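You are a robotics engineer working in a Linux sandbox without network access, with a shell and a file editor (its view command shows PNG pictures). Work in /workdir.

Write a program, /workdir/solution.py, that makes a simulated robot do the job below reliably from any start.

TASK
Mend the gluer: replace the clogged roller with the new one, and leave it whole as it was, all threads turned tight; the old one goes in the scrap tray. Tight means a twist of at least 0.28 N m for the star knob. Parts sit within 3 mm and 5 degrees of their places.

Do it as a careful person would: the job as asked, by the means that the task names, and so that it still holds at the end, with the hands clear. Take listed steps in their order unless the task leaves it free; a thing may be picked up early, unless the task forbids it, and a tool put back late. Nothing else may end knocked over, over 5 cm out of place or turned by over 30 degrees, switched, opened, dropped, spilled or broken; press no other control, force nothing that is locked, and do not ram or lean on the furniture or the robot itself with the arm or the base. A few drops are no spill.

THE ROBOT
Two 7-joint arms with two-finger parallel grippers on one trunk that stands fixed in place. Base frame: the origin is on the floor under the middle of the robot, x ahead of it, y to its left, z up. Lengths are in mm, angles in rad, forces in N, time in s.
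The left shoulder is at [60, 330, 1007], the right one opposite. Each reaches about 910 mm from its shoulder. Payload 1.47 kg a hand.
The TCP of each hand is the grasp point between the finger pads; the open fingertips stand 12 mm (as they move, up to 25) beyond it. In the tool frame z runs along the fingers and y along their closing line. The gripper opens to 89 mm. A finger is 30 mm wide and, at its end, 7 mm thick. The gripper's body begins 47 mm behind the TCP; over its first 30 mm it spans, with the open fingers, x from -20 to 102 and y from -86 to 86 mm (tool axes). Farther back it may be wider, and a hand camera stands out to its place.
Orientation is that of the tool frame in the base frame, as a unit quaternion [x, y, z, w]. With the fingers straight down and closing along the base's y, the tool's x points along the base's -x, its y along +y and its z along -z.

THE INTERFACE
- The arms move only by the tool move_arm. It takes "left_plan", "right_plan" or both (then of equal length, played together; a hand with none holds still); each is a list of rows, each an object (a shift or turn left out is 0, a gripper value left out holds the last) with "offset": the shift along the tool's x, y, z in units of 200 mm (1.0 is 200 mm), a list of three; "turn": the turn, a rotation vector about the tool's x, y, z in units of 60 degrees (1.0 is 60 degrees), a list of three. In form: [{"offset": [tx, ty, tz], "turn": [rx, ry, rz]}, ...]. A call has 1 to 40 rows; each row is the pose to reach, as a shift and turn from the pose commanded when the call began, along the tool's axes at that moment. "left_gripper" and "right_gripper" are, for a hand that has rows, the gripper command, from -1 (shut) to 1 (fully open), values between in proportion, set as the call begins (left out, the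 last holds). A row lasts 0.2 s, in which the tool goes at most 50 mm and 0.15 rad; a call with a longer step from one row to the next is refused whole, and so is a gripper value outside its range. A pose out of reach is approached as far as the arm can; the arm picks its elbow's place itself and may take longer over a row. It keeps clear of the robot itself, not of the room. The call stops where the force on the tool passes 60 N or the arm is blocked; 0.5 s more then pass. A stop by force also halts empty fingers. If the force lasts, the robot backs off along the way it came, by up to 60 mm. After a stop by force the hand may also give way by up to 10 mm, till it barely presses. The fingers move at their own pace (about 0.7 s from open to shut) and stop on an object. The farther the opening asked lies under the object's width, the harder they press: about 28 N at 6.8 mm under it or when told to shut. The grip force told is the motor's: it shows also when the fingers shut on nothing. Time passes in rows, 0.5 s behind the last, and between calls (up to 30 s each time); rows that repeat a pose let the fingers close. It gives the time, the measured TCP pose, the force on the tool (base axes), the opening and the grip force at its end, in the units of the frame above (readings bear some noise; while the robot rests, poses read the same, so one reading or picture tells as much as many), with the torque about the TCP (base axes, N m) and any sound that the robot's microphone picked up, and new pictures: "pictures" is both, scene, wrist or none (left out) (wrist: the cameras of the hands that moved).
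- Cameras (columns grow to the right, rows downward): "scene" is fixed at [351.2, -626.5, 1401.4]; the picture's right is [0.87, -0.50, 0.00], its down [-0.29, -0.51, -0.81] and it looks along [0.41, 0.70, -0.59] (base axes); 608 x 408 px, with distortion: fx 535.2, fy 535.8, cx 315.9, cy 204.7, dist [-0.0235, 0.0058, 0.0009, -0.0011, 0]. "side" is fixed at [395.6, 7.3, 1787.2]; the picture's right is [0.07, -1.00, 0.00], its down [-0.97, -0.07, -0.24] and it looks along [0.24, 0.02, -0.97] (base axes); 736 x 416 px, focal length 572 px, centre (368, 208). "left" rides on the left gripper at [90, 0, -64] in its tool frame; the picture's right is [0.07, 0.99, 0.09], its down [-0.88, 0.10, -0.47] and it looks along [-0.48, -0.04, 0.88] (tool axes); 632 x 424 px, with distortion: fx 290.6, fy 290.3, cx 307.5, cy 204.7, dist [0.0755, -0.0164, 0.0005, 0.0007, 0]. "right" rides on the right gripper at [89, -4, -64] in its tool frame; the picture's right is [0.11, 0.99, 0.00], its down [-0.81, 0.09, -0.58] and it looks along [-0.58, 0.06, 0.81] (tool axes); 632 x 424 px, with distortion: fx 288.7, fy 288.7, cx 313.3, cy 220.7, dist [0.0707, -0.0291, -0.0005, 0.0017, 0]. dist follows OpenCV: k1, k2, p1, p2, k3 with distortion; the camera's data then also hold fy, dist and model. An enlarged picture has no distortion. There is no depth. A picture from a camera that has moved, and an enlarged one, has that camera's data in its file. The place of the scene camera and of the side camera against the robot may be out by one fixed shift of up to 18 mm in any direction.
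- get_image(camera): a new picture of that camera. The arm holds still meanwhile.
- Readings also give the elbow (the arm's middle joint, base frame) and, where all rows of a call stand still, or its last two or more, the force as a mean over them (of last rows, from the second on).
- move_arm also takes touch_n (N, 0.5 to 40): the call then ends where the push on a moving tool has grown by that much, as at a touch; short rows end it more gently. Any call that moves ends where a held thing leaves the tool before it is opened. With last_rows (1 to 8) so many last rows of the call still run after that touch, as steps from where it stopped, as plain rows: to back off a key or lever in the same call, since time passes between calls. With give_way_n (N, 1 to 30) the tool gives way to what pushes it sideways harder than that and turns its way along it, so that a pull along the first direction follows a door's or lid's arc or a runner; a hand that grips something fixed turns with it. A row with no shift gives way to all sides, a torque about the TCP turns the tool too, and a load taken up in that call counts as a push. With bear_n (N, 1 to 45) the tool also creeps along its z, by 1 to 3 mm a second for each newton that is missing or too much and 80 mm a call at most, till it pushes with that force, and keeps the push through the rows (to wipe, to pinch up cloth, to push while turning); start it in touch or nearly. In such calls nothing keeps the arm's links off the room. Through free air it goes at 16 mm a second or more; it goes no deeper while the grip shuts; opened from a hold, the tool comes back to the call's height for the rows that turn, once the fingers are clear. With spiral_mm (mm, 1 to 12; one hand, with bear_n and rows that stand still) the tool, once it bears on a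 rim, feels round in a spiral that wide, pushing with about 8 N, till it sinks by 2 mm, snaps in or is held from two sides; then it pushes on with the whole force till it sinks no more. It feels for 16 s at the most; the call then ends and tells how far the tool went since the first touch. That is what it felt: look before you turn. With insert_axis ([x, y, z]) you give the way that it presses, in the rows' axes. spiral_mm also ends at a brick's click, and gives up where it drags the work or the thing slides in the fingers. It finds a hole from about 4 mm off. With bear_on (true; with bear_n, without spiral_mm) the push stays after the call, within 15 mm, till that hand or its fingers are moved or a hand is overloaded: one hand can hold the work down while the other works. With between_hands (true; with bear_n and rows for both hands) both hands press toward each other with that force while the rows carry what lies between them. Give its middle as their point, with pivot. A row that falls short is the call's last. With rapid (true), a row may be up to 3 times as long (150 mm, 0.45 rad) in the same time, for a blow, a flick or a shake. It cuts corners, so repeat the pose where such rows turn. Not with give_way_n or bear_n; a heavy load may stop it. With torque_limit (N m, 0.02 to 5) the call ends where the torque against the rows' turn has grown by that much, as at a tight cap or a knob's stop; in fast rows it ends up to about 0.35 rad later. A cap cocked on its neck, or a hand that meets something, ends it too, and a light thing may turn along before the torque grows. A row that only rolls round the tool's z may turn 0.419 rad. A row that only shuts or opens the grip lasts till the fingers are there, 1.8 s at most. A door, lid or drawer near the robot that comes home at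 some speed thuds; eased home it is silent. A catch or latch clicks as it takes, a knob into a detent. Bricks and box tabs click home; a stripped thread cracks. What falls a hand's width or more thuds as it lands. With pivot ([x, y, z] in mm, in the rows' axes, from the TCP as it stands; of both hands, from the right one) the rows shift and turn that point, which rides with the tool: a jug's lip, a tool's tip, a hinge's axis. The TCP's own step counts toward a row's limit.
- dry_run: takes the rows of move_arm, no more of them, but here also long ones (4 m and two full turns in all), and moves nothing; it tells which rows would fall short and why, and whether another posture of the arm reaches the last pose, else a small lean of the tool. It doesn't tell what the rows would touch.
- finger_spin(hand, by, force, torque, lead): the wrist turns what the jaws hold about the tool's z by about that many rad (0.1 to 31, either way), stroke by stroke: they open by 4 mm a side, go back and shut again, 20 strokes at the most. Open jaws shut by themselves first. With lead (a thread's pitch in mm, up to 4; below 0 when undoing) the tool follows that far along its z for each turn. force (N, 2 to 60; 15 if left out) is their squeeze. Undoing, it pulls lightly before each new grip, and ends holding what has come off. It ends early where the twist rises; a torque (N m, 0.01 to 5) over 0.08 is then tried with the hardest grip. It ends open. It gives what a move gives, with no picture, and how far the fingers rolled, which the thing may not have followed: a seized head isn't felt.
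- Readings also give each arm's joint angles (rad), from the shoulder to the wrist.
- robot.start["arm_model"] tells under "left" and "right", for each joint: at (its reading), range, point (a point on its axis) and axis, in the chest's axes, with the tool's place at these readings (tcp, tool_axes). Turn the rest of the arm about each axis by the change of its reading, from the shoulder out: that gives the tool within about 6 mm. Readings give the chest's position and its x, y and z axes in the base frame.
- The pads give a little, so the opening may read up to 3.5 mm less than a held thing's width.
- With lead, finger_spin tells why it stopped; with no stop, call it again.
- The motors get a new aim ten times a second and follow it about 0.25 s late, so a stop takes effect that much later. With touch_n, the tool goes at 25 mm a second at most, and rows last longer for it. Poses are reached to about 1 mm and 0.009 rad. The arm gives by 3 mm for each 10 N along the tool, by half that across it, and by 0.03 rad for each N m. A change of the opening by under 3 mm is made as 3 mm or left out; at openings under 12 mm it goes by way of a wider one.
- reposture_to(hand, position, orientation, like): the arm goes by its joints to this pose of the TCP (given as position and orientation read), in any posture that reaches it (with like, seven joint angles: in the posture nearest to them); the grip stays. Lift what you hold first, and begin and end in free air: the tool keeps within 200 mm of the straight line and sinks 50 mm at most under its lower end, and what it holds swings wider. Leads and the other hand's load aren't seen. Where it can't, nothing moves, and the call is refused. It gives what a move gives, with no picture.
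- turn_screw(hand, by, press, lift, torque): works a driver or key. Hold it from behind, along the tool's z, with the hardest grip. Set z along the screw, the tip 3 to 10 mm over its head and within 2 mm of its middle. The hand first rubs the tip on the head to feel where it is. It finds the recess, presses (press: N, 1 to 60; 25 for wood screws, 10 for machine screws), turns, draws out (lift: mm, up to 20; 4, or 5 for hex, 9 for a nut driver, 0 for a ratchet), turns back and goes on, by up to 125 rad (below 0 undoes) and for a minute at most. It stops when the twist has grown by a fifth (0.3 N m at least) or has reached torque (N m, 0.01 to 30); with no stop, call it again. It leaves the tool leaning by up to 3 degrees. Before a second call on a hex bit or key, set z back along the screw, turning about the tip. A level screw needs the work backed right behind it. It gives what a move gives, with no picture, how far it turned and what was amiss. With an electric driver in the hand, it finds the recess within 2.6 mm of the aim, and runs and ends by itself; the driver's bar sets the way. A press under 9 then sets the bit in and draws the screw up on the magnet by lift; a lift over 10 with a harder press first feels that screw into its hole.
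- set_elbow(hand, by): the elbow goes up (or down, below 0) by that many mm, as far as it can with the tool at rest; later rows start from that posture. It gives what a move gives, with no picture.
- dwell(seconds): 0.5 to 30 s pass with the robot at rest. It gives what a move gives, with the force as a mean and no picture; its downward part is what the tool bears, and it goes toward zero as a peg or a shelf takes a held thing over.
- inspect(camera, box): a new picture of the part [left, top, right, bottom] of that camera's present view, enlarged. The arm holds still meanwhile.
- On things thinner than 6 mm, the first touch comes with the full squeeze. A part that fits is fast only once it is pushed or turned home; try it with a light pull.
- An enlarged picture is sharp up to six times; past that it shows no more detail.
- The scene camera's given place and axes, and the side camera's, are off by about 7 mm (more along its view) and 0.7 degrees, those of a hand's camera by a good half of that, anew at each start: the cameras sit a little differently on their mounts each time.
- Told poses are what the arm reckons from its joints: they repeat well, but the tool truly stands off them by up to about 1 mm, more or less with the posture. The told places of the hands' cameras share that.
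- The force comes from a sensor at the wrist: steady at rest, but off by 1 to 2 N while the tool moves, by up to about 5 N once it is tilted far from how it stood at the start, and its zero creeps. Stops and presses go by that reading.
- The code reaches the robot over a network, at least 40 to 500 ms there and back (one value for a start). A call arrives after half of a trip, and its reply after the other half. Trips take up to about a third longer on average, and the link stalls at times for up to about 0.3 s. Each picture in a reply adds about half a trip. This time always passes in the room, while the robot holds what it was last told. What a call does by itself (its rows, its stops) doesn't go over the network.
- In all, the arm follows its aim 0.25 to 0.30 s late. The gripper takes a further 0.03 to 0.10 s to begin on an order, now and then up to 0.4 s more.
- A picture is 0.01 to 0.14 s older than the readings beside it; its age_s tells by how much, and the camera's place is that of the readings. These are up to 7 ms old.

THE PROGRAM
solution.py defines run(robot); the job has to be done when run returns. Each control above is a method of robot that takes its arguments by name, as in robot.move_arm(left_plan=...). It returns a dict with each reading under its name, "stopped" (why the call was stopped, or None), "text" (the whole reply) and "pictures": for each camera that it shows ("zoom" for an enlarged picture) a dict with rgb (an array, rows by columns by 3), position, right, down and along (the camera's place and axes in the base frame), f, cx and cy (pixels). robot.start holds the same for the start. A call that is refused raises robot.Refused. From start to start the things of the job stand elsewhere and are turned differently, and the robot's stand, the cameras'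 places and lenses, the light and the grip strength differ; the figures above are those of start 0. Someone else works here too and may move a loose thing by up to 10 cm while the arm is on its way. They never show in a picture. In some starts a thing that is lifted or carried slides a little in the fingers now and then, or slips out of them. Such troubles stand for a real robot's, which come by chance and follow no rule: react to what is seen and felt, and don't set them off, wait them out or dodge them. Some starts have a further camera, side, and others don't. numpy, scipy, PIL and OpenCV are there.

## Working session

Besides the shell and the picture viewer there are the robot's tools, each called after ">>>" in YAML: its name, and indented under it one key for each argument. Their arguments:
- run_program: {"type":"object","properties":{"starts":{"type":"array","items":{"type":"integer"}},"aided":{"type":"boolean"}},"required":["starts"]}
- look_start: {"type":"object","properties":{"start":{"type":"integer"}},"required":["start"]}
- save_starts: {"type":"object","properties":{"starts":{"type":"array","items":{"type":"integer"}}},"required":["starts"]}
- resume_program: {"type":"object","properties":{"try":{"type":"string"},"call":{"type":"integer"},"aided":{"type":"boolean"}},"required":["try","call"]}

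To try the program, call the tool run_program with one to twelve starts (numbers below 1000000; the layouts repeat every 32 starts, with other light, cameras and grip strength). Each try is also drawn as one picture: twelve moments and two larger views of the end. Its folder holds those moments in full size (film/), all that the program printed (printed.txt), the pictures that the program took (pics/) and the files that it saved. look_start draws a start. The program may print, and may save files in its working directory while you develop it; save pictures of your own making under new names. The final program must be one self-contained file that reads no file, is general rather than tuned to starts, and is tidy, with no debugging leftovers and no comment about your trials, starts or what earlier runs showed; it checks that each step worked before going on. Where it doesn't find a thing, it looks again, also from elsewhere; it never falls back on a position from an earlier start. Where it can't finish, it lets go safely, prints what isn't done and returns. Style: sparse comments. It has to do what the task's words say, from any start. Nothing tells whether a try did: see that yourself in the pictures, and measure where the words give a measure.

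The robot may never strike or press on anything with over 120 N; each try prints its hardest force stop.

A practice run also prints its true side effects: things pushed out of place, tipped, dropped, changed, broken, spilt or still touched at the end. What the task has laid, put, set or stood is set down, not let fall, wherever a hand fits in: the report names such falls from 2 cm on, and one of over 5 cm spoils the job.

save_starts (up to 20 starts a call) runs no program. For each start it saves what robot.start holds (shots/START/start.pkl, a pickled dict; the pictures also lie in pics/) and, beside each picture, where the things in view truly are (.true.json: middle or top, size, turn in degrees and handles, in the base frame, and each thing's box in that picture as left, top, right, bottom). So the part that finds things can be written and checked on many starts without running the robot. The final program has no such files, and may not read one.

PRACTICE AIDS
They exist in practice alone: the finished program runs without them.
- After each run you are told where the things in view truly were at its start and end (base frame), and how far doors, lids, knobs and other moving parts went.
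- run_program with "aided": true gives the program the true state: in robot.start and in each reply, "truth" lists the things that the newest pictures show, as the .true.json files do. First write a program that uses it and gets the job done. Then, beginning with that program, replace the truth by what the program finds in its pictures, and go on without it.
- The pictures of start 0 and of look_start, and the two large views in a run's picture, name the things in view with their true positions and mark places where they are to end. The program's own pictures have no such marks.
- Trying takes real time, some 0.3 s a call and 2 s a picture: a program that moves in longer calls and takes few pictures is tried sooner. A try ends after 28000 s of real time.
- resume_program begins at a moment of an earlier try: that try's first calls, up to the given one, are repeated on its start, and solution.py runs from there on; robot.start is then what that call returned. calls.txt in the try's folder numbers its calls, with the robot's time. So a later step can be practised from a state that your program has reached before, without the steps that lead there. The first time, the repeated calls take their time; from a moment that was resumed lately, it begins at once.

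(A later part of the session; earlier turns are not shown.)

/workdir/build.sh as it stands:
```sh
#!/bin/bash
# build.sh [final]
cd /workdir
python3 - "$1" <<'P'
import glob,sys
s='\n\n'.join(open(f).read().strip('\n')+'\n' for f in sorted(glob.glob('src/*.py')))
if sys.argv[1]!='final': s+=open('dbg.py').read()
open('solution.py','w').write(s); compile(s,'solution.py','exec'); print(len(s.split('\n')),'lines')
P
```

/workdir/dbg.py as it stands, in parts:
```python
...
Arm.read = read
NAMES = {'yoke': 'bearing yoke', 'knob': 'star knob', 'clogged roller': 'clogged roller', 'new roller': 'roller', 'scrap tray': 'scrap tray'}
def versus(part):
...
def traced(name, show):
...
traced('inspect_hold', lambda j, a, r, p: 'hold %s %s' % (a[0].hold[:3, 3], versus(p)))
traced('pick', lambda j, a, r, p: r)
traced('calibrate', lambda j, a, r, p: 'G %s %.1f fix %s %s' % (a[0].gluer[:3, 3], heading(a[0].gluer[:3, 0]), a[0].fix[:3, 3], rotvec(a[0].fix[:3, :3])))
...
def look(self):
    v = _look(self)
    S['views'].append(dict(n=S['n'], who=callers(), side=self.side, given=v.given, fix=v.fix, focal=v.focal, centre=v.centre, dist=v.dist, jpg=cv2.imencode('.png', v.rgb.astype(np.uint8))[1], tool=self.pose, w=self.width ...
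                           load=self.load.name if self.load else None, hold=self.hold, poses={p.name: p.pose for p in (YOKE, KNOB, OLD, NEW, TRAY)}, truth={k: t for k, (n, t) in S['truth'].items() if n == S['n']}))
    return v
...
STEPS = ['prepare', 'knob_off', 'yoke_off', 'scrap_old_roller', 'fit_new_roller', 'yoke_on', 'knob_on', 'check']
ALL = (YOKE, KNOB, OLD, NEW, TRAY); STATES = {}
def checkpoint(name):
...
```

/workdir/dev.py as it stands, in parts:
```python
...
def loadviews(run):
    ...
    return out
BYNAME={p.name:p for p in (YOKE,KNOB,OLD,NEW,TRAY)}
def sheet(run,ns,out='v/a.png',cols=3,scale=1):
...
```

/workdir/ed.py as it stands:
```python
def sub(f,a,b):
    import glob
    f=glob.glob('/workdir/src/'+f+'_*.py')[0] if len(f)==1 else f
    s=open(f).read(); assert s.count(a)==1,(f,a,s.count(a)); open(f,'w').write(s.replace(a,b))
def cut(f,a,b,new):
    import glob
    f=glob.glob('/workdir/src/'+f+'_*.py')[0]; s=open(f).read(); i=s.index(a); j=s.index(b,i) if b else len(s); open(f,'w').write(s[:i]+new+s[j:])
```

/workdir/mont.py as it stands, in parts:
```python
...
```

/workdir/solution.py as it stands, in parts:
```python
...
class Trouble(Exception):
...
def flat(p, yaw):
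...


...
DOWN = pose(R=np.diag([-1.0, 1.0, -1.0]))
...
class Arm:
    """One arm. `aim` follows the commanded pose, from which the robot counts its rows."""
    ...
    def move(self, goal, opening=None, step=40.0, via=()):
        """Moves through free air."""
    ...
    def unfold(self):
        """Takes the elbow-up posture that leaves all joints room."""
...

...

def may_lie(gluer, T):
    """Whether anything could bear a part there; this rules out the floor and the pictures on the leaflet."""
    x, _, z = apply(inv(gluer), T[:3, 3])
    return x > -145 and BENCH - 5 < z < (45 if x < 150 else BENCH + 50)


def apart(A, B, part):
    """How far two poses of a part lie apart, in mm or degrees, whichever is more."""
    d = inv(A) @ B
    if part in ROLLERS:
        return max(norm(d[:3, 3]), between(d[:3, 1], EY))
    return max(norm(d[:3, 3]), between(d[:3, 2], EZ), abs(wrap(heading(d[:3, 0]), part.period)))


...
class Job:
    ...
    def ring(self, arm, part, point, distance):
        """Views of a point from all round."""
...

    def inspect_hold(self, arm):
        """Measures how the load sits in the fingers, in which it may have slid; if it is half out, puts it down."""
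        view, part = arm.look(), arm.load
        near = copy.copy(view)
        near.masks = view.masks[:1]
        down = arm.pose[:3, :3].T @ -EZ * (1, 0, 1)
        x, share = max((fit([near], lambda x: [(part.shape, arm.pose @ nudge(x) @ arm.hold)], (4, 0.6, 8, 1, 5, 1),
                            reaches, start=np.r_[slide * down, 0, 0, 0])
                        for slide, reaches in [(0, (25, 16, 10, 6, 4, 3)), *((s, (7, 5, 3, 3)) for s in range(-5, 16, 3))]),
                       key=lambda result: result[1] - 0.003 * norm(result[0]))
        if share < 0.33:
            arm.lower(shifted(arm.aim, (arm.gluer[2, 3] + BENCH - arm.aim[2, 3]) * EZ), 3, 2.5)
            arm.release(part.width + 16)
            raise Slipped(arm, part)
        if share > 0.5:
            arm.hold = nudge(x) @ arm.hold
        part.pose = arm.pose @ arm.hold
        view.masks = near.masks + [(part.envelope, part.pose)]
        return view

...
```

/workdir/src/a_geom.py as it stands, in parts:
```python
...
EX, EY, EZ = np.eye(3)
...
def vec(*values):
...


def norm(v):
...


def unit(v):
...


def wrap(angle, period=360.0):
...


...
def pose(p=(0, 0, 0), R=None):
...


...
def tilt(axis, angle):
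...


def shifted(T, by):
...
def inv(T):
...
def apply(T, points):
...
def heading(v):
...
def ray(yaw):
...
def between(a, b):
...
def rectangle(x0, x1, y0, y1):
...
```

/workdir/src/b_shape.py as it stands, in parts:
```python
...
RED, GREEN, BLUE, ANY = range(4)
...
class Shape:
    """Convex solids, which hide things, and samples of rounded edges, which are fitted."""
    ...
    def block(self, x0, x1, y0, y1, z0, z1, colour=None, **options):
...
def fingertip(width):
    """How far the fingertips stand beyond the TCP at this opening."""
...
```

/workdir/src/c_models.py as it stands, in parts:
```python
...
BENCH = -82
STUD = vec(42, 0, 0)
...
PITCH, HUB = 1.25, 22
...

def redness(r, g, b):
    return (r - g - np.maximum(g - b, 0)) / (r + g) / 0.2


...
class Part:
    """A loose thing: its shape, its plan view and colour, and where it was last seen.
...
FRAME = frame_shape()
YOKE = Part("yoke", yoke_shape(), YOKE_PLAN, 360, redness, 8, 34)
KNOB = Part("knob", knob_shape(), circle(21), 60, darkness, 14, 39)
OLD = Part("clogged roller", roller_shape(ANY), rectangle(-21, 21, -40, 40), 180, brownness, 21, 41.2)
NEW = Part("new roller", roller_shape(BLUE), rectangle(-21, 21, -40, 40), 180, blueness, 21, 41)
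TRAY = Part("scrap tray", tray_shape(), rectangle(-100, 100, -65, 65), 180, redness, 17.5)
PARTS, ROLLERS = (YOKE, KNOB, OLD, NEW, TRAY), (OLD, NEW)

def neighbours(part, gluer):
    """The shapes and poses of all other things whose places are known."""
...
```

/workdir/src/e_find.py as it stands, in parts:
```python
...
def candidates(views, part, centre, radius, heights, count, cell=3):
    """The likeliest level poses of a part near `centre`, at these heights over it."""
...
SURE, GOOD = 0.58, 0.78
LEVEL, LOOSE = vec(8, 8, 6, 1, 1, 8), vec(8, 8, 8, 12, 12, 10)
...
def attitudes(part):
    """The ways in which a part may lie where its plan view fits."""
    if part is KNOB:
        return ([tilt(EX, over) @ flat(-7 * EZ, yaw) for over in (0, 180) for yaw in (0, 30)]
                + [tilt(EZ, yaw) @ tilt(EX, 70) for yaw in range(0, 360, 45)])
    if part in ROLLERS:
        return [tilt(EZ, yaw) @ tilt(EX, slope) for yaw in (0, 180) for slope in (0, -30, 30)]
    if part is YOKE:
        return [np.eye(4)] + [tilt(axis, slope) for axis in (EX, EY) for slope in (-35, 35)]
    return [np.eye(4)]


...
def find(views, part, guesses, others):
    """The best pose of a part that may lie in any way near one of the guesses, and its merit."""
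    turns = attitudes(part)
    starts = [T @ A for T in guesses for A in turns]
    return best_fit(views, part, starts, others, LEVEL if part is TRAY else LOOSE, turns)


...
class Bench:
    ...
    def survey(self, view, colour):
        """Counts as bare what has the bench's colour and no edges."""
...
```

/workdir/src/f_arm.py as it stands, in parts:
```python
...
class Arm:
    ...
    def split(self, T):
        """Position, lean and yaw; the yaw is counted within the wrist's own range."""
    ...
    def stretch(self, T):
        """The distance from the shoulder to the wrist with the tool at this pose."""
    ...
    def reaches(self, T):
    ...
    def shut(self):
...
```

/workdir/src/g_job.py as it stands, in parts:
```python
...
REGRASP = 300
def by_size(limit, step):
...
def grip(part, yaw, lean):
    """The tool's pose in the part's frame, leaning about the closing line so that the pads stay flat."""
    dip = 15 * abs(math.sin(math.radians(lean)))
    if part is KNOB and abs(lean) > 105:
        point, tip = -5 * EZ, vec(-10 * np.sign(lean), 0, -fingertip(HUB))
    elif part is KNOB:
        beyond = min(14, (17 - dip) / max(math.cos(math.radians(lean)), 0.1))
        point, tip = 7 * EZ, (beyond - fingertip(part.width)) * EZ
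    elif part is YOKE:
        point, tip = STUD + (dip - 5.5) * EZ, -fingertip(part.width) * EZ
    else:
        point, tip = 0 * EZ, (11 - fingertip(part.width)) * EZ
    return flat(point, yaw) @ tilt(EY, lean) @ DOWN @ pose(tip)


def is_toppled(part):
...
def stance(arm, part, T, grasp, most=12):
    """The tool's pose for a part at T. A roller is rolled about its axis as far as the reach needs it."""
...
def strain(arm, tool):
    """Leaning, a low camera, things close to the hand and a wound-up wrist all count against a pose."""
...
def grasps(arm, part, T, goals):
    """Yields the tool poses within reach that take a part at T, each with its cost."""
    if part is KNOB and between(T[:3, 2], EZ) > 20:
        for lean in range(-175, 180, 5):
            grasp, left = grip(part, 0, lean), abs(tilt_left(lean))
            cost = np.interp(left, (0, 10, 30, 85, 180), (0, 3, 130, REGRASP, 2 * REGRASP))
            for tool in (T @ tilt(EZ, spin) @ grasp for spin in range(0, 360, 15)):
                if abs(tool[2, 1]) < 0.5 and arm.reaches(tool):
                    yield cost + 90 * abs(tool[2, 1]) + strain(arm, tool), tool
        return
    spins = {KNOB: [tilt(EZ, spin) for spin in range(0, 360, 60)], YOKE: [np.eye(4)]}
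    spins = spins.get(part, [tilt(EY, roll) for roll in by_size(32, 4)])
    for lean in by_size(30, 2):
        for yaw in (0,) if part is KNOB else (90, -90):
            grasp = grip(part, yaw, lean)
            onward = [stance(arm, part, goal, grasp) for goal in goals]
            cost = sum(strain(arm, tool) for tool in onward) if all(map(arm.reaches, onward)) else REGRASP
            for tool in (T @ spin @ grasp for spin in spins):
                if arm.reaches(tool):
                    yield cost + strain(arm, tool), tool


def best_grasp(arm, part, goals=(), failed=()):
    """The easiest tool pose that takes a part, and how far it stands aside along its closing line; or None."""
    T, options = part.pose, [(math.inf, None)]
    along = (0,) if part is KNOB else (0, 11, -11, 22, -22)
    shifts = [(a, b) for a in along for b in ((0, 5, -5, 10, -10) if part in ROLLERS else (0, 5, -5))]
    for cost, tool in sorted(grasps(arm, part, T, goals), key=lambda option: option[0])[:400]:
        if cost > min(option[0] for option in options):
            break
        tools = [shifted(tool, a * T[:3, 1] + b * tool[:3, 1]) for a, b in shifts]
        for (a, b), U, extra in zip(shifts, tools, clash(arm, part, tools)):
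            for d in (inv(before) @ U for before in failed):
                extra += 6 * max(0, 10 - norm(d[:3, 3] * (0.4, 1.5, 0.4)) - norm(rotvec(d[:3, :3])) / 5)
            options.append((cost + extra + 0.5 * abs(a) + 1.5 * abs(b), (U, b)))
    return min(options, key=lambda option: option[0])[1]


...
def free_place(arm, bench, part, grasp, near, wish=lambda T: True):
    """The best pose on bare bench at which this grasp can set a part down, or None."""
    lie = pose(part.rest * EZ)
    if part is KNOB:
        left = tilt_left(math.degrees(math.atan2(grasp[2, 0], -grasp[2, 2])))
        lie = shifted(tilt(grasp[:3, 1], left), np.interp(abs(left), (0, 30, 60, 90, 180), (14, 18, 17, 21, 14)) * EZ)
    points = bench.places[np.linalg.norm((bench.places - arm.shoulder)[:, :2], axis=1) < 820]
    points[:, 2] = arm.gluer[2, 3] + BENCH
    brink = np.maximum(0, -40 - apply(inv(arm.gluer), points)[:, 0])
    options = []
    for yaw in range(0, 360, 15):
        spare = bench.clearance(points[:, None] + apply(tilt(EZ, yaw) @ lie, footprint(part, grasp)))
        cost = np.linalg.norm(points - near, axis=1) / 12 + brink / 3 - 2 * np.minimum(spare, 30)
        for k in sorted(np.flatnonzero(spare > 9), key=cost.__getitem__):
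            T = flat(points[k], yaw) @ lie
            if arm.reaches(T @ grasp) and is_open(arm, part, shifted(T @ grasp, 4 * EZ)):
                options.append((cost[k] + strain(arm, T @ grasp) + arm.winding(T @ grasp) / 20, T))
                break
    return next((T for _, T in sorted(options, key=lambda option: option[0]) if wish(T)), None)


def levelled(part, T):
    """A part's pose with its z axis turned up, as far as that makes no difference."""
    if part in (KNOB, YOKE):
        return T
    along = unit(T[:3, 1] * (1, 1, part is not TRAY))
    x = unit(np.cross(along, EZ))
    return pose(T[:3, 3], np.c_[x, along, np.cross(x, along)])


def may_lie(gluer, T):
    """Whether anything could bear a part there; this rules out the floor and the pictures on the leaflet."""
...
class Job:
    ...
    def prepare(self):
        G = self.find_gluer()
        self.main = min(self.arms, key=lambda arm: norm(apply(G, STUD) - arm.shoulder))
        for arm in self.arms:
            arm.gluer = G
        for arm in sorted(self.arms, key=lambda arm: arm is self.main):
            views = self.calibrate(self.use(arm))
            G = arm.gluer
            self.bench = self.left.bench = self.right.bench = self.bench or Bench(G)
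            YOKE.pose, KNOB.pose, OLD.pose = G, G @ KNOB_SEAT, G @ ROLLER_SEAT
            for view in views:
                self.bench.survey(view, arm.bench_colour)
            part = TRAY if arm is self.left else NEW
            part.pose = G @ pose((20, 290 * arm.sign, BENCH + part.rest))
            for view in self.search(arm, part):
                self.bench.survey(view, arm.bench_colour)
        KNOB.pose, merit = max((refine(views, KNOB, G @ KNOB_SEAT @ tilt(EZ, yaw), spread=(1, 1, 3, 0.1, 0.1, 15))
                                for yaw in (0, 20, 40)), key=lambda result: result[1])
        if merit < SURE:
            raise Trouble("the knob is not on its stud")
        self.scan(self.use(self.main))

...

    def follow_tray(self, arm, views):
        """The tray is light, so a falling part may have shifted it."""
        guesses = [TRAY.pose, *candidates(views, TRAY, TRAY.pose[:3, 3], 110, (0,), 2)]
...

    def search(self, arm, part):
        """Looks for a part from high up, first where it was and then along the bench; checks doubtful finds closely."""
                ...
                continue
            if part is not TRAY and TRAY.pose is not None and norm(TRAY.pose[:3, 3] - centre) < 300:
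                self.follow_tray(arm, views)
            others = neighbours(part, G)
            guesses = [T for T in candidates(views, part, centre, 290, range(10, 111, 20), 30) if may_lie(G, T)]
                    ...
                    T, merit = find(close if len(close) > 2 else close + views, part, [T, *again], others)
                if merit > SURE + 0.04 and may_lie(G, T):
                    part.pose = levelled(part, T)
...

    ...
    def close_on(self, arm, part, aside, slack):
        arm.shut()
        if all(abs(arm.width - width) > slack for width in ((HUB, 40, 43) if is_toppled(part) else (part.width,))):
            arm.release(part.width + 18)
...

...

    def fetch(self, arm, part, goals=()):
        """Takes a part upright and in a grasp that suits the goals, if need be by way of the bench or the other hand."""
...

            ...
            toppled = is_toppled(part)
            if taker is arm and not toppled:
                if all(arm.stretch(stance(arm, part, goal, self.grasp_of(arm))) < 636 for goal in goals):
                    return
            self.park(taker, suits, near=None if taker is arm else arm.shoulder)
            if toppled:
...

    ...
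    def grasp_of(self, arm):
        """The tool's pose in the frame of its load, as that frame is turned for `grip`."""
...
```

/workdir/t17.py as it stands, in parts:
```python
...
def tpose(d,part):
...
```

View /workdir/v/a.png

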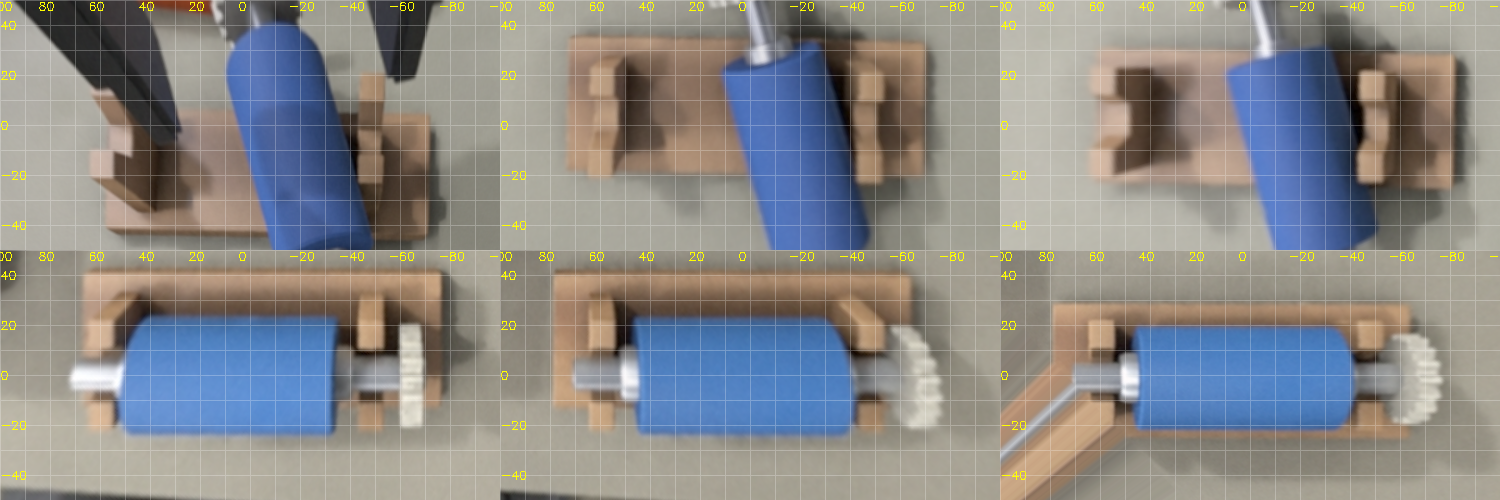

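```bash
cd /workdir && cat > moved.py <<'E'
import pickle,sys,glob,numpy as np
for run in sorted(glob.glob('runs/%s*'%sys.argv[1])):
    D=pickle.load(open(run+'/views.pkl','rb')); o=[]
    for name in ('scrap tray','roller cradle','leaflet'):
        last=None
        for d in D:
            t=d['truth'].get(name)
            if t:
                if last and np.linalg.norm(np.subtract(t['centre'],last[1]))>6: o.append('%s %d-%d %.0f'%(name[-4:],last[0],d['n'],np.linalg.norm(np.subtract(t['centre'],last[1]))))
                last=(d['n'],t['centre'])
    if o: print(run[5:],*o,sep=' | ')
E
python3 moved.py 02[67]; ./E 027_start20 '===== yoke_off' '===== fit_new'; grep -h 'look<inspect_hold<park' -A1 runs/027_start1[345]/log.txt | grep -B1 yoke | grep -o ' f \[.*'
```

```text
026_start0 | tray 147-154 20
026_start11 | tray 173-180 8
026_start5 | tray 328-335 40 | tray 367-370 91 | tray 370-372 149 | tray 372-375 51 | tray 375-377 256 | tray 377-379 107 | tray 379-381 332 | tray 381-383 137 | tray 383-386 667 | tray 386-388 99 | tray 388-391 558 | tray 391-393 75 | tray 393-395 279
026_start9 | adle 311-315 8
027_start13 | tray 141-148 11
027_start20 | tray 189-196 50
 ===== yoke_off after call 182
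  grasp yoke [42, 0., 18]), 'rel 0 lean 0 aside 0 clash 0 strain -0')
186  spot yoke True yaw 6.9 tilt 0.1 ERR [0.1 -0.4 0.2] -0.1 (tilt 0) [0.98]
190  place yoke [123, 329, -74]), (31.984499))
191  INJECT drop yoke [23 62 37]
202  search yoke yaw 29 tilt 6.5 ERR [0.3 0.3 1.] 0.5 (tilt 6) G [57 100 -66] [0.94, 0.89]
202  grasp yoke [42, -24, 20]), 'rel 6 lean 1 aside 0 clash 0 strain -0')
205  spot yoke True yaw 29 tilt 5.8 ERR [0.3 0. 0.5] 0.6 (tilt 6) [1.0]
209  place yoke [109, 344, -74]), (35.0))
211  insp yoke hold [22 -41 22] yaw 29 tilt 0.5 ERR [-0.2 -0.2 0.6] 0.8 (tilt 0) [1.0]
216 ===== scrap_old_roller after call 216
216  grasp old [0., 0., 12]), 'rel 0 lean 0 aside 0 clash 0 strain -0')
221  spot old True yaw 7.0 tilt 0.3 ERR [0.6 0.7 -0.3] -0.0 (tilt 45) [0.78]
226  INJECT drop old [-19 0.7 15]
237  search old yaw 7.0 tilt 0.1 ERR [0.8 0.7 0.5] 0.0 (tilt 45) G [-20 0.3 -16] [0.87, 0.82]
237  grasp old [-0., 0., 12]), 'rel 0 lean 0 aside 0 clash 0 strain 0')
241  spot old True yaw 6.9 tilt 0.4 ERR [1.1 0.6 -0.4] -0.1 (tilt 45) [0.78]
247  insp old hold [0.3 -0.1 11] yaw 29 tilt 1.2 ERR [-0. 0.4 0.7] 0.4 (tilt 44) [0.69]
247  spot tray True yaw 119 tilt 0.0 ERR [-0.4 1.1 -0.5] 0.3 (tilt 0) [1.0]
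261  search old yaw 30 tilt 0.7 ERR [0. -0.3 0.8] 1.0 (tilt 45) G [-55 281 -57] [0.99, 0.85]
261  spot tray True yaw 119 tilt 0.0 ERR [0.5 -0.4 1.3] 0.3 (tilt 0) [0.98]
261 ===== fit_new_roller after call 261
 f [-0.2  0.1 -1.7] tq 0.01 -0.06 0.00
 f [-0.3  0.2 -2.9] tq 0.03 -0.07 0.01
 f [-0.1  0.2 -3.3] tq -0.04 -0.07 0.00
```

```bash
cd /workdir && ./build.sh final && cat >> solution.py <<'E'

def run(robot):
    a = Arm(robot, "left"); a.unfold()
    for p in ((660, 324, 900), (660, 324, 762), (660, 490, 762), (660, 490, 900)):
        a.move(flat(p, 10) @ DOWN, 0, step=15)
E
```

```text
1541 lines
```

>>> run_program:
  starts: [0]
  aided: true

```text
start 0: the program ran to its end; ended at 25 s after 7 calls; force stops 0; side effects: none; picture: runs/028_start0/film.png
truly, at the start (base frame, mm): roller middle [696.0, -246.0, 768.0], turned -38.0 degrees; bearing yoke middle [635.0, 66.0, 822.0], turned -94.0 degrees; star knob middle [677.0, 63.0, 845.0], turned -130.0 degrees; clogged roller middle [614.0, 63.0, 806.0], turned -94.0 degrees; cem scrap top [660.0, 324.0, 744.0], turned -105.0 degrees; scrap tray middle [660.0, 324.0, 758.0], turned -105.0 degrees
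truly, at the end (base frame, mm): roller middle [696.0, -246.0, 768.0], turned -38.0 degrees; bearing yoke middle [635.0, 66.0, 822.0], turned -94.0 degrees; star knob middle [677.0, 63.0, 845.0], turned -130.0 degrees; clogged roller middle [614.0, 63.0, 806.0], turned -94.0 degrees; cem scrap top [717.0, 458.0, 744.0], turned -14.0 degrees; scrap tray middle [717.0, 458.0, 758.0], turned -14.0 degrees
```

```bash
cd /workdir && python3 - <<'E'
from ed import sub, cut
sub('c', "def redness(", '''def cradle_shape():
    shape = Shape().block(-80, 80, -30, 30, -4, 4, ANY)
    for x in (-59, 49):
        shape.block(x - 5, x + 5, -22, -11, 4, 32, ANY).block(x - 5, x + 5, 11, 22, 4, 32, ANY)
        shape.block(x - 5, x + 5, -12, 12, 4, 22)
    return shape


def redness(''')
sub('c', "PARTS, ROLLERS = (YOKE, KNOB, OLD, NEW, TRAY), (OLD, NEW)", '''CRADLE = Part("cradle", cradle_shape(), rectangle(-80, 80, -30, 30), 180, brownness, 4)
ROLLERS, STANDS = (OLD, NEW), (TRAY, CRADLE)
PARTS = YOKE, KNOB, *ROLLERS, *STANDS''')
sub('e', """for slope in (-35, 35)]
    return [np.eye(4)]""", """for slope in (-35, 35)]
    return [np.eye(4), tilt(EZ, 180)]""")
sub('e', "LEVEL if part is TRAY else LOOSE", "LEVEL if part in STANDS else LOOSE")
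sub('g', "part is not TRAY))\n", "part in ROLLERS))\n")
cut('g', "    def follow_tray(self", "    def search(self", '''    def follow(self, arm, stand, point, views):
        """Finds the tray or the cradle near a point; both are light, so a falling part may shift them."""
        centre = np.r_[point[:2], arm.gluer[2, 3] + BENCH + stand.rest]
        guesses = candidates(views, stand, centre, 110, (0,), 3) + [stand.pose] * (stand.pose is not None)
        T, merit = find(views, stand, guesses, [(FRAME, arm.gluer)])
        if merit > SURE - 0.1:
            stand.pose = levelled(stand, T)

''')
for f in ('t17.py','dbg.py'): sub(f, "'scrap tray': 'scrap tray'", "'scrap tray': 'scrap tray', 'cradle': 'roller cradle'")
sub('dbg.py', "for p in (YOKE, KNOB, OLD, NEW, TRAY)}", "for p in PARTS}")
sub('dbg.py', "ALL = (YOKE, KNOB, OLD, NEW, TRAY)", "ALL = PARTS")
sub('dbg.py', "traced('pick',", "traced('follow', lambda j, a, r, p: versus(p))\ntraced('pick',")
sub('dev.py', "for p in (YOKE,KNOB,OLD,NEW,TRAY)}", "for p in PARTS}")
E
cat > t28.py <<'E'
from t17 import *
from multiprocessing import Pool
cv2.setNumThreads(1)
def test(run):
    V=[d for d in loadviews(run[5:]) if d['side']=='right' and d['who']=='ring<search<prepare'][:4]; views=[d['view'] for d in V]; G=V[0]['G']
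    U=next((tpose(d,CRADLE) for d in V if tpose(d,CRADLE) is not None)); R=next((tpose(d,NEW) for d in V if tpose(d,NEW) is not None))
    c=np.r_[R[:2,3],G[2,3]+BENCH+4]; g=candidates(views,CRADLE,c,110,(0,),3); o=[]
    for others in ([(FRAME,G)],[(FRAME,G),(NEW.shape,R)]):
        T,m=find(views,CRADLE,g,others)
        o.append('none' if T is None else '%.2f e%.0f %.0f'%(m,norm((T-U)[:3,3]+14*EZ),abs(wrap(heading(T[:3,0])-heading(U[:3,0])))))
    return run.split('start')[1]+': '+' / '.join(o)
with Pool(2) as P: print(*P.map(test,sorted(glob.glob('runs/02[467]_*')),1),sep=' | ')
E
time OMP_NUM_THREADS=1 python3 t28.py
```

```text
29: 0.65 e2 0 / 0.73 e2 0 | 30: 0.55 e2 1 / 0.45 e7 180 | 31: 0.64 e2 0 / 0.74 e2 0 | 8: 0.68 e0 0 / 0.75 e0 0 | 0: 0.69 e1 1 / 0.76 e1 1 | 1: 0.76 e1 1 / 0.84 e1 1 | 10: 0.66 e2 1 / 0.78 e2 1 | 11: 0.56 e2 0 / 0.64 e2 0 | 12: 0.70 e2 1 / 0.77 e2 1 | 2: 0.68 e1 0 / 0.77 e1 0 | 3: 0.50 e6 0 / 0.67 e2 0 | 4: 0.74 e2 0 / 0.82 e2 0 | 5: 0.58 e1 1 / 0.65 e1 1 | 6: 0.69 e1 0 / 0.75 e1 0 | 7: 0.58 e1 1 / 0.67 e2 1 | 9: 0.69 e0 1 / 0.75 e1 1 | 13: 0.61 e1 0 / 0.69 e1 0 | 14: 0.64 e2 1 / 0.76 e2 1 | 15: 0.70 e2 2 / 0.78 e2 2 | 16: 0.70 e2 0 / 0.79 e2 0 | 17: 0.69 e2 1 / 0.78 e2 1 | 18: 0.66 e3 0 / 0.77 e3 0 | 19: 0.66 e2 0 / 0.76 e2 0 | 20: 0.68 e2 0 / 0.76 e2 0 | 21: 0.63 e1 1 / 0.72 e1 1 | 22: 0.65 e2 1 / 0.74 e2 1 | 23: 0.65 e1 0 / 0.78 e1 0 | 24: 0.65 e1 0 / 0.73 e1 0
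real	2m46.470s
user	5m15.654s
sys	0m2.000s
```

```bash
cd /workdir && python3 - <<'E'
from ed import sub, cut
sub('g', """guesses, [(FRAME, arm.gluer)])
        if merit > SURE - 0.1:""", """guesses, neighbours(stand, arm.gluer))
        if merit > 0.5:""")
sub('g', """            if part is not TRAY and TRAY.pose is not None and norm(TRAY.pose[:3, 3] - centre) < 300:
                self.follow_tray(arm, views)
""", """            for stand in STANDS:
                if stand is not part and stand.pose is not None and norm(stand.pose[:3, 3] - centre) < 300:
                    self.follow(arm, stand, stand.pose[:3, 3], views)
""")
sub('g', """            for view in self.search(arm, part):
                self.bench.survey(view, arm.bench_colour)
""", """            wide = self.search(arm, part)
            for view in wide:
                self.bench.survey(view, arm.bench_colour)
            if part is NEW:
                self.follow(arm, CRADLE, NEW.pose[:3, 3], wide)
""")
sub('g', "if merit > SURE + 0.04 and may_lie(G, T):", "if merit > (SURE + 0.04 if close else GOOD) and may_lie(G, T):")
# side-arm grip
sub('g', """        point, tip = STUD + (dip - 5.5) * EZ, -fingertip(part.width) * EZ
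""", """        point, tip = STUD + (dip - 5.5) * EZ, -fingertip(part.width) * EZ
""")
sub('g', """                if arm.reaches(tool):
                    yield cost + strain(arm, tool), tool
""", """                if arm.reaches(tool):
                    yield cost + strain(arm, tool), tool
            for tool in (T @ flat((2, side, 0), 90) @ pose(-STUD) @ grasp for side in (-55, 55) if part is YOKE):
                if arm.reaches(tool):
                    yield REGRASP + 50 + strain(arm, tool), tool
""")
sub('g', """    along = (0,) if part is KNOB else (0, 11, -11, 22, -22)
    shifts = [(a, b) for a in along for b in ((0, 5, -5, 10, -10) if part in ROLLERS else (0, 5, -5))]
""", """    along, across = {KNOB: (0, 5), YOKE: (20, 5)}.get(part, (40, 10))
    shifts = [(a, b) for a in by_size(along, 10) for b in by_size(across, 5)]
""")
sub('g', "        tools = [shifted(tool, a * T[:3, 1] + b * tool[:3, 1]) for a, b in shifts]", "        tools = [shifted(tool, a * unit(np.cross(T[:3, 2], tool[:3, 1])) + b * tool[:3, 1]) for a, b in shifts]")
sub('g', "cost + extra + 0.5 * abs(a) + 1.5 * abs(b)", "cost + extra + abs(a) * (0.3 + (a / 40) ** 2) + 1.5 * abs(b)")
sub('g', "for width in ((HUB, 40, 43) if is_toppled(part) else (part.width,))):", "for width in widths):")
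sub('g', "        arm.shut()\n        if all(abs(arm.width - width)", "        widths = (HUB, 40, 43) if is_toppled(part) else (part.width, 14) if part is YOKE else (part.width,)\n        arm.shut()\n        if all(abs(arm.width - width)")
sub('g', """            if taker is arm and not toppled:
                if all(arm.stretch(stance(arm, part, goal, self.grasp_of(arm))) < 636 for goal in goals):
                    return
""", """            if taker is arm and not toppled and all(self.serves(arm, goal) for goal in goals):
                return
""")
sub('g', "    def fetch(self", '''    def serves(self, arm, goal):
        """Whether the present grasp can bring the load into this seat."""
        grasp = self.grasp_of(arm)
        return (arm.stretch(stance(arm, arm.load, goal, grasp)) < 636 and abs(arm.width - arm.load.width) < 4
                and abs(apply(grasp, 13 * EZ)[1]) < 33)

    def fetch(self''')
sub('g', """    brink = np.maximum(0, -40 - apply(inv(arm.gluer), points)[:, 0])
""", """    brink = np.maximum(0, -15 - apply(inv(arm.gluer), points)[:, 0])
    way = np.linalg.norm(points - part.pose[:3, 3], axis=1) + 1.5 * np.linalg.norm(points - near, axis=1)
""")
sub('g', "cost = np.linalg.norm(points - near, axis=1) / 12 + brink / 3 - 2", "cost = way / 25 + brink / 3 - 2")
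E
cat > t29.py <<'E'
from t17 import *
V=[d for d in loadviews('027_start18') if 133<d['n']<144]; G=V[0]['G']; views=[d['view'] for d in V]
for p in PARTS: p.pose=V[0]['poses'].get(p.name)
part=KNOB; c=vec(666,-32,819); print(apply(inv(G),c))
g=[T for T in candidates(views,part,apply(G,(41,0,BENCH)),290,range(10,111,20),30) if may_lie(G,T)]
for T in g[:10]:
    U,m=find(views,part,[T],neighbours(part,G)); print((inv(G)@T)[:3,3],None if U is None else ((inv(G)@U)[:3,3],between(U[:3,2],EZ)),m)
E
OMP_NUM_THREADS=1 python3 t29.py
```

```text
[  8.07 -21.12   3.62]
[  7.92 -26.36   8.  ] (array([  8.84, -28.75,   1.85]), 3.9707592766562176) 0.39908256880733944
[246.61 133.57 -72.  ] (array([244.76, 130.41, -56.99]), 145.2089676434174) 0.6078431372549019
[ 11.53  34.21 -12.  ] (array([ 15.17,  27.65, -13.32]), 124.9552647378734) 0.4896551724137931
[223.77 119.47 -52.  ] (array([237.32, 120.95, -53.02]), 133.3428152094312) 0.6608695652173913
[  58.   -148.38  -72.  ] (array([  53.56, -139.87,  -63.8 ]), 58.110171121234956) 0.32917409387997626
[ 129.58 -241.36  -72.  ] (array([ 131.  , -238.98,  -57.71]), 72.4716139624174) 0.4827586206896552
[ -33.25 -138.47  -32.  ] None 0.0
[ -62.59 -147.12  -72.  ] (array([ -62.56, -143.78,  -75.56]), 54.011280708035926) 0.3427255419360721
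[  16.75 -124.96  -12.  ] (array([  19.88, -128.4 ,  -12.71]), 68.0972212069905) 0.11345111345111346
[ -28.34 -125.99  -12.  ] (array([ -29.18, -128.16,  -13.68]), 65.44523903773694) 0.1067193675889328
```

```bash
cd /workdir && python3 - <<'E'
from ed import sub, cut
sub('e', """        return ([tilt(EX, over) @ flat(-7 * EZ, yaw) for over in (0, 180) for yaw in (0, 30)]
                + [tilt(EZ, yaw) @ tilt(EX, 70) for yaw in range(0, 360, 45)])
""", """        return ([tilt(EX, over) @ flat(-7 * EZ, yaw) for over in (0, 180) for yaw in (0, 30)]
                + [tilt(ray(yaw), over) @ pose(-4 * EZ) for over in (45, 90, 135) for yaw in range(0, 360, 45)])
""")
E
OMP_NUM_THREADS=1 python3 t29.py | head -4; OMP_NUM_THREADS=1 python3 t22.py ky
```

```text
[  8.07 -21.12   3.62]
[  7.92 -26.36   8.  ] (array([  8.28, -21.14,   3.57]), 134.7257493286954) 0.7279151943462897
[246.61 133.57 -72.  ] (array([246.76, 136.13, -67.64]), 93.22422500410075) 0.6276595744680851
[ 11.53  34.21 -12.  ] (array([ 29.71,  44.97, -36.26]), 103.33228941815209) 0.6410617805966644
natural runs/023_start28 156  370.5 r rise<pick<yoke_off                   [42.1  0.6 64.1] r11
23 knob 180 | wide seed[] m0.73 err 118.6 tilt 24 t1+10 | near seed[0] m0.68 err 0.6 tilt 180 t0+15
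24 knob 68 | wide seed[3] m0.86 err 280.5 tilt 8 t1+4 | near seed[0] m0.70 err 0.4 tilt 68 t0+17
```

```bash
cd /workdir && python3 - <<'E'
from ed import sub, cut
cut('g', "def may_lie(", "def apart(", "")
cut('g', "    def search(self", "    def inspect_hold(self", '''    def may_lie(self, T):
        """Whether a part could rest there within reach; this rules out the floor and the leaflet's pictures."""
        x, _, z = apply(inv(self.bench.gluer), T[:3, 3])
        return (x > -145 and BENCH - 5 < z < (45 if x < 150 else BENCH + 50)
                and any(norm((T[:3, 3] - arm.shoulder)[:2]) < 850 for arm in self.arms))

    def identify(self, arm, part, views, centre):
        """The pose of a part that these views show near a point, or None; doubtful finds are looked at closely."""
        others, best = neighbours(part, arm.gluer), (None, SURE + 0.04)
        guesses = list(filter(self.may_lie, candidates(views, part, centre, 290, range(10, 111, 20), 30)))
        for _ in range(4):
            T, merit = find(views, part, guesses[:5], others)
            if merit < 0.35:
                break
            guesses = [U for U in guesses if norm((U - T)[:2, 3]) > 45]
            if merit < GOOD or part is KNOB:
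                close = self.ring(arm, part, T[:3, 3], 110)
                close += views * (len(close) < 3)
                again = candidates(close, part, T[:3, 3], 40, (-24, -12, 0, 12), 2)
                T, merit = find(close, part, [T, *again], others)
            if merit > best[1] and self.may_lie(T):
                best = levelled(part, T), merit
            if best[1] > 0.72:
                break
        return best[0]

    def search(self, arm, part):
        """Looks for a part from high up, first where it was and then along the bench; returns the views of it."""
        x, y, _ = apply(inv(arm.gluer), part.pose[:3, 3])
        for aside in sorted(np.arange(-630 + (y + 630) % 250, 600, 250), key=lambda aside: abs(aside - y)):
            centre = apply(arm.gluer, (np.clip(x, -20, 50), aside, BENCH))
            views = self.ring(arm, part, centre, 220)
            if not views:
                continue
            for stand in STANDS:
                if stand is not part and stand.pose is not None and norm(stand.pose[:3, 3] - centre) < 300:
                    self.follow(arm, stand, stand.pose[:3, 3], views)
            T = self.identify(arm, part, views, centre)
            if T is not None:
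                part.pose = T
                return views
        raise Trouble(f"the {part.name} is not in sight")

''')
E
./build.sh && cat inj.py >> solution.py
```

```text
1686 lines
```

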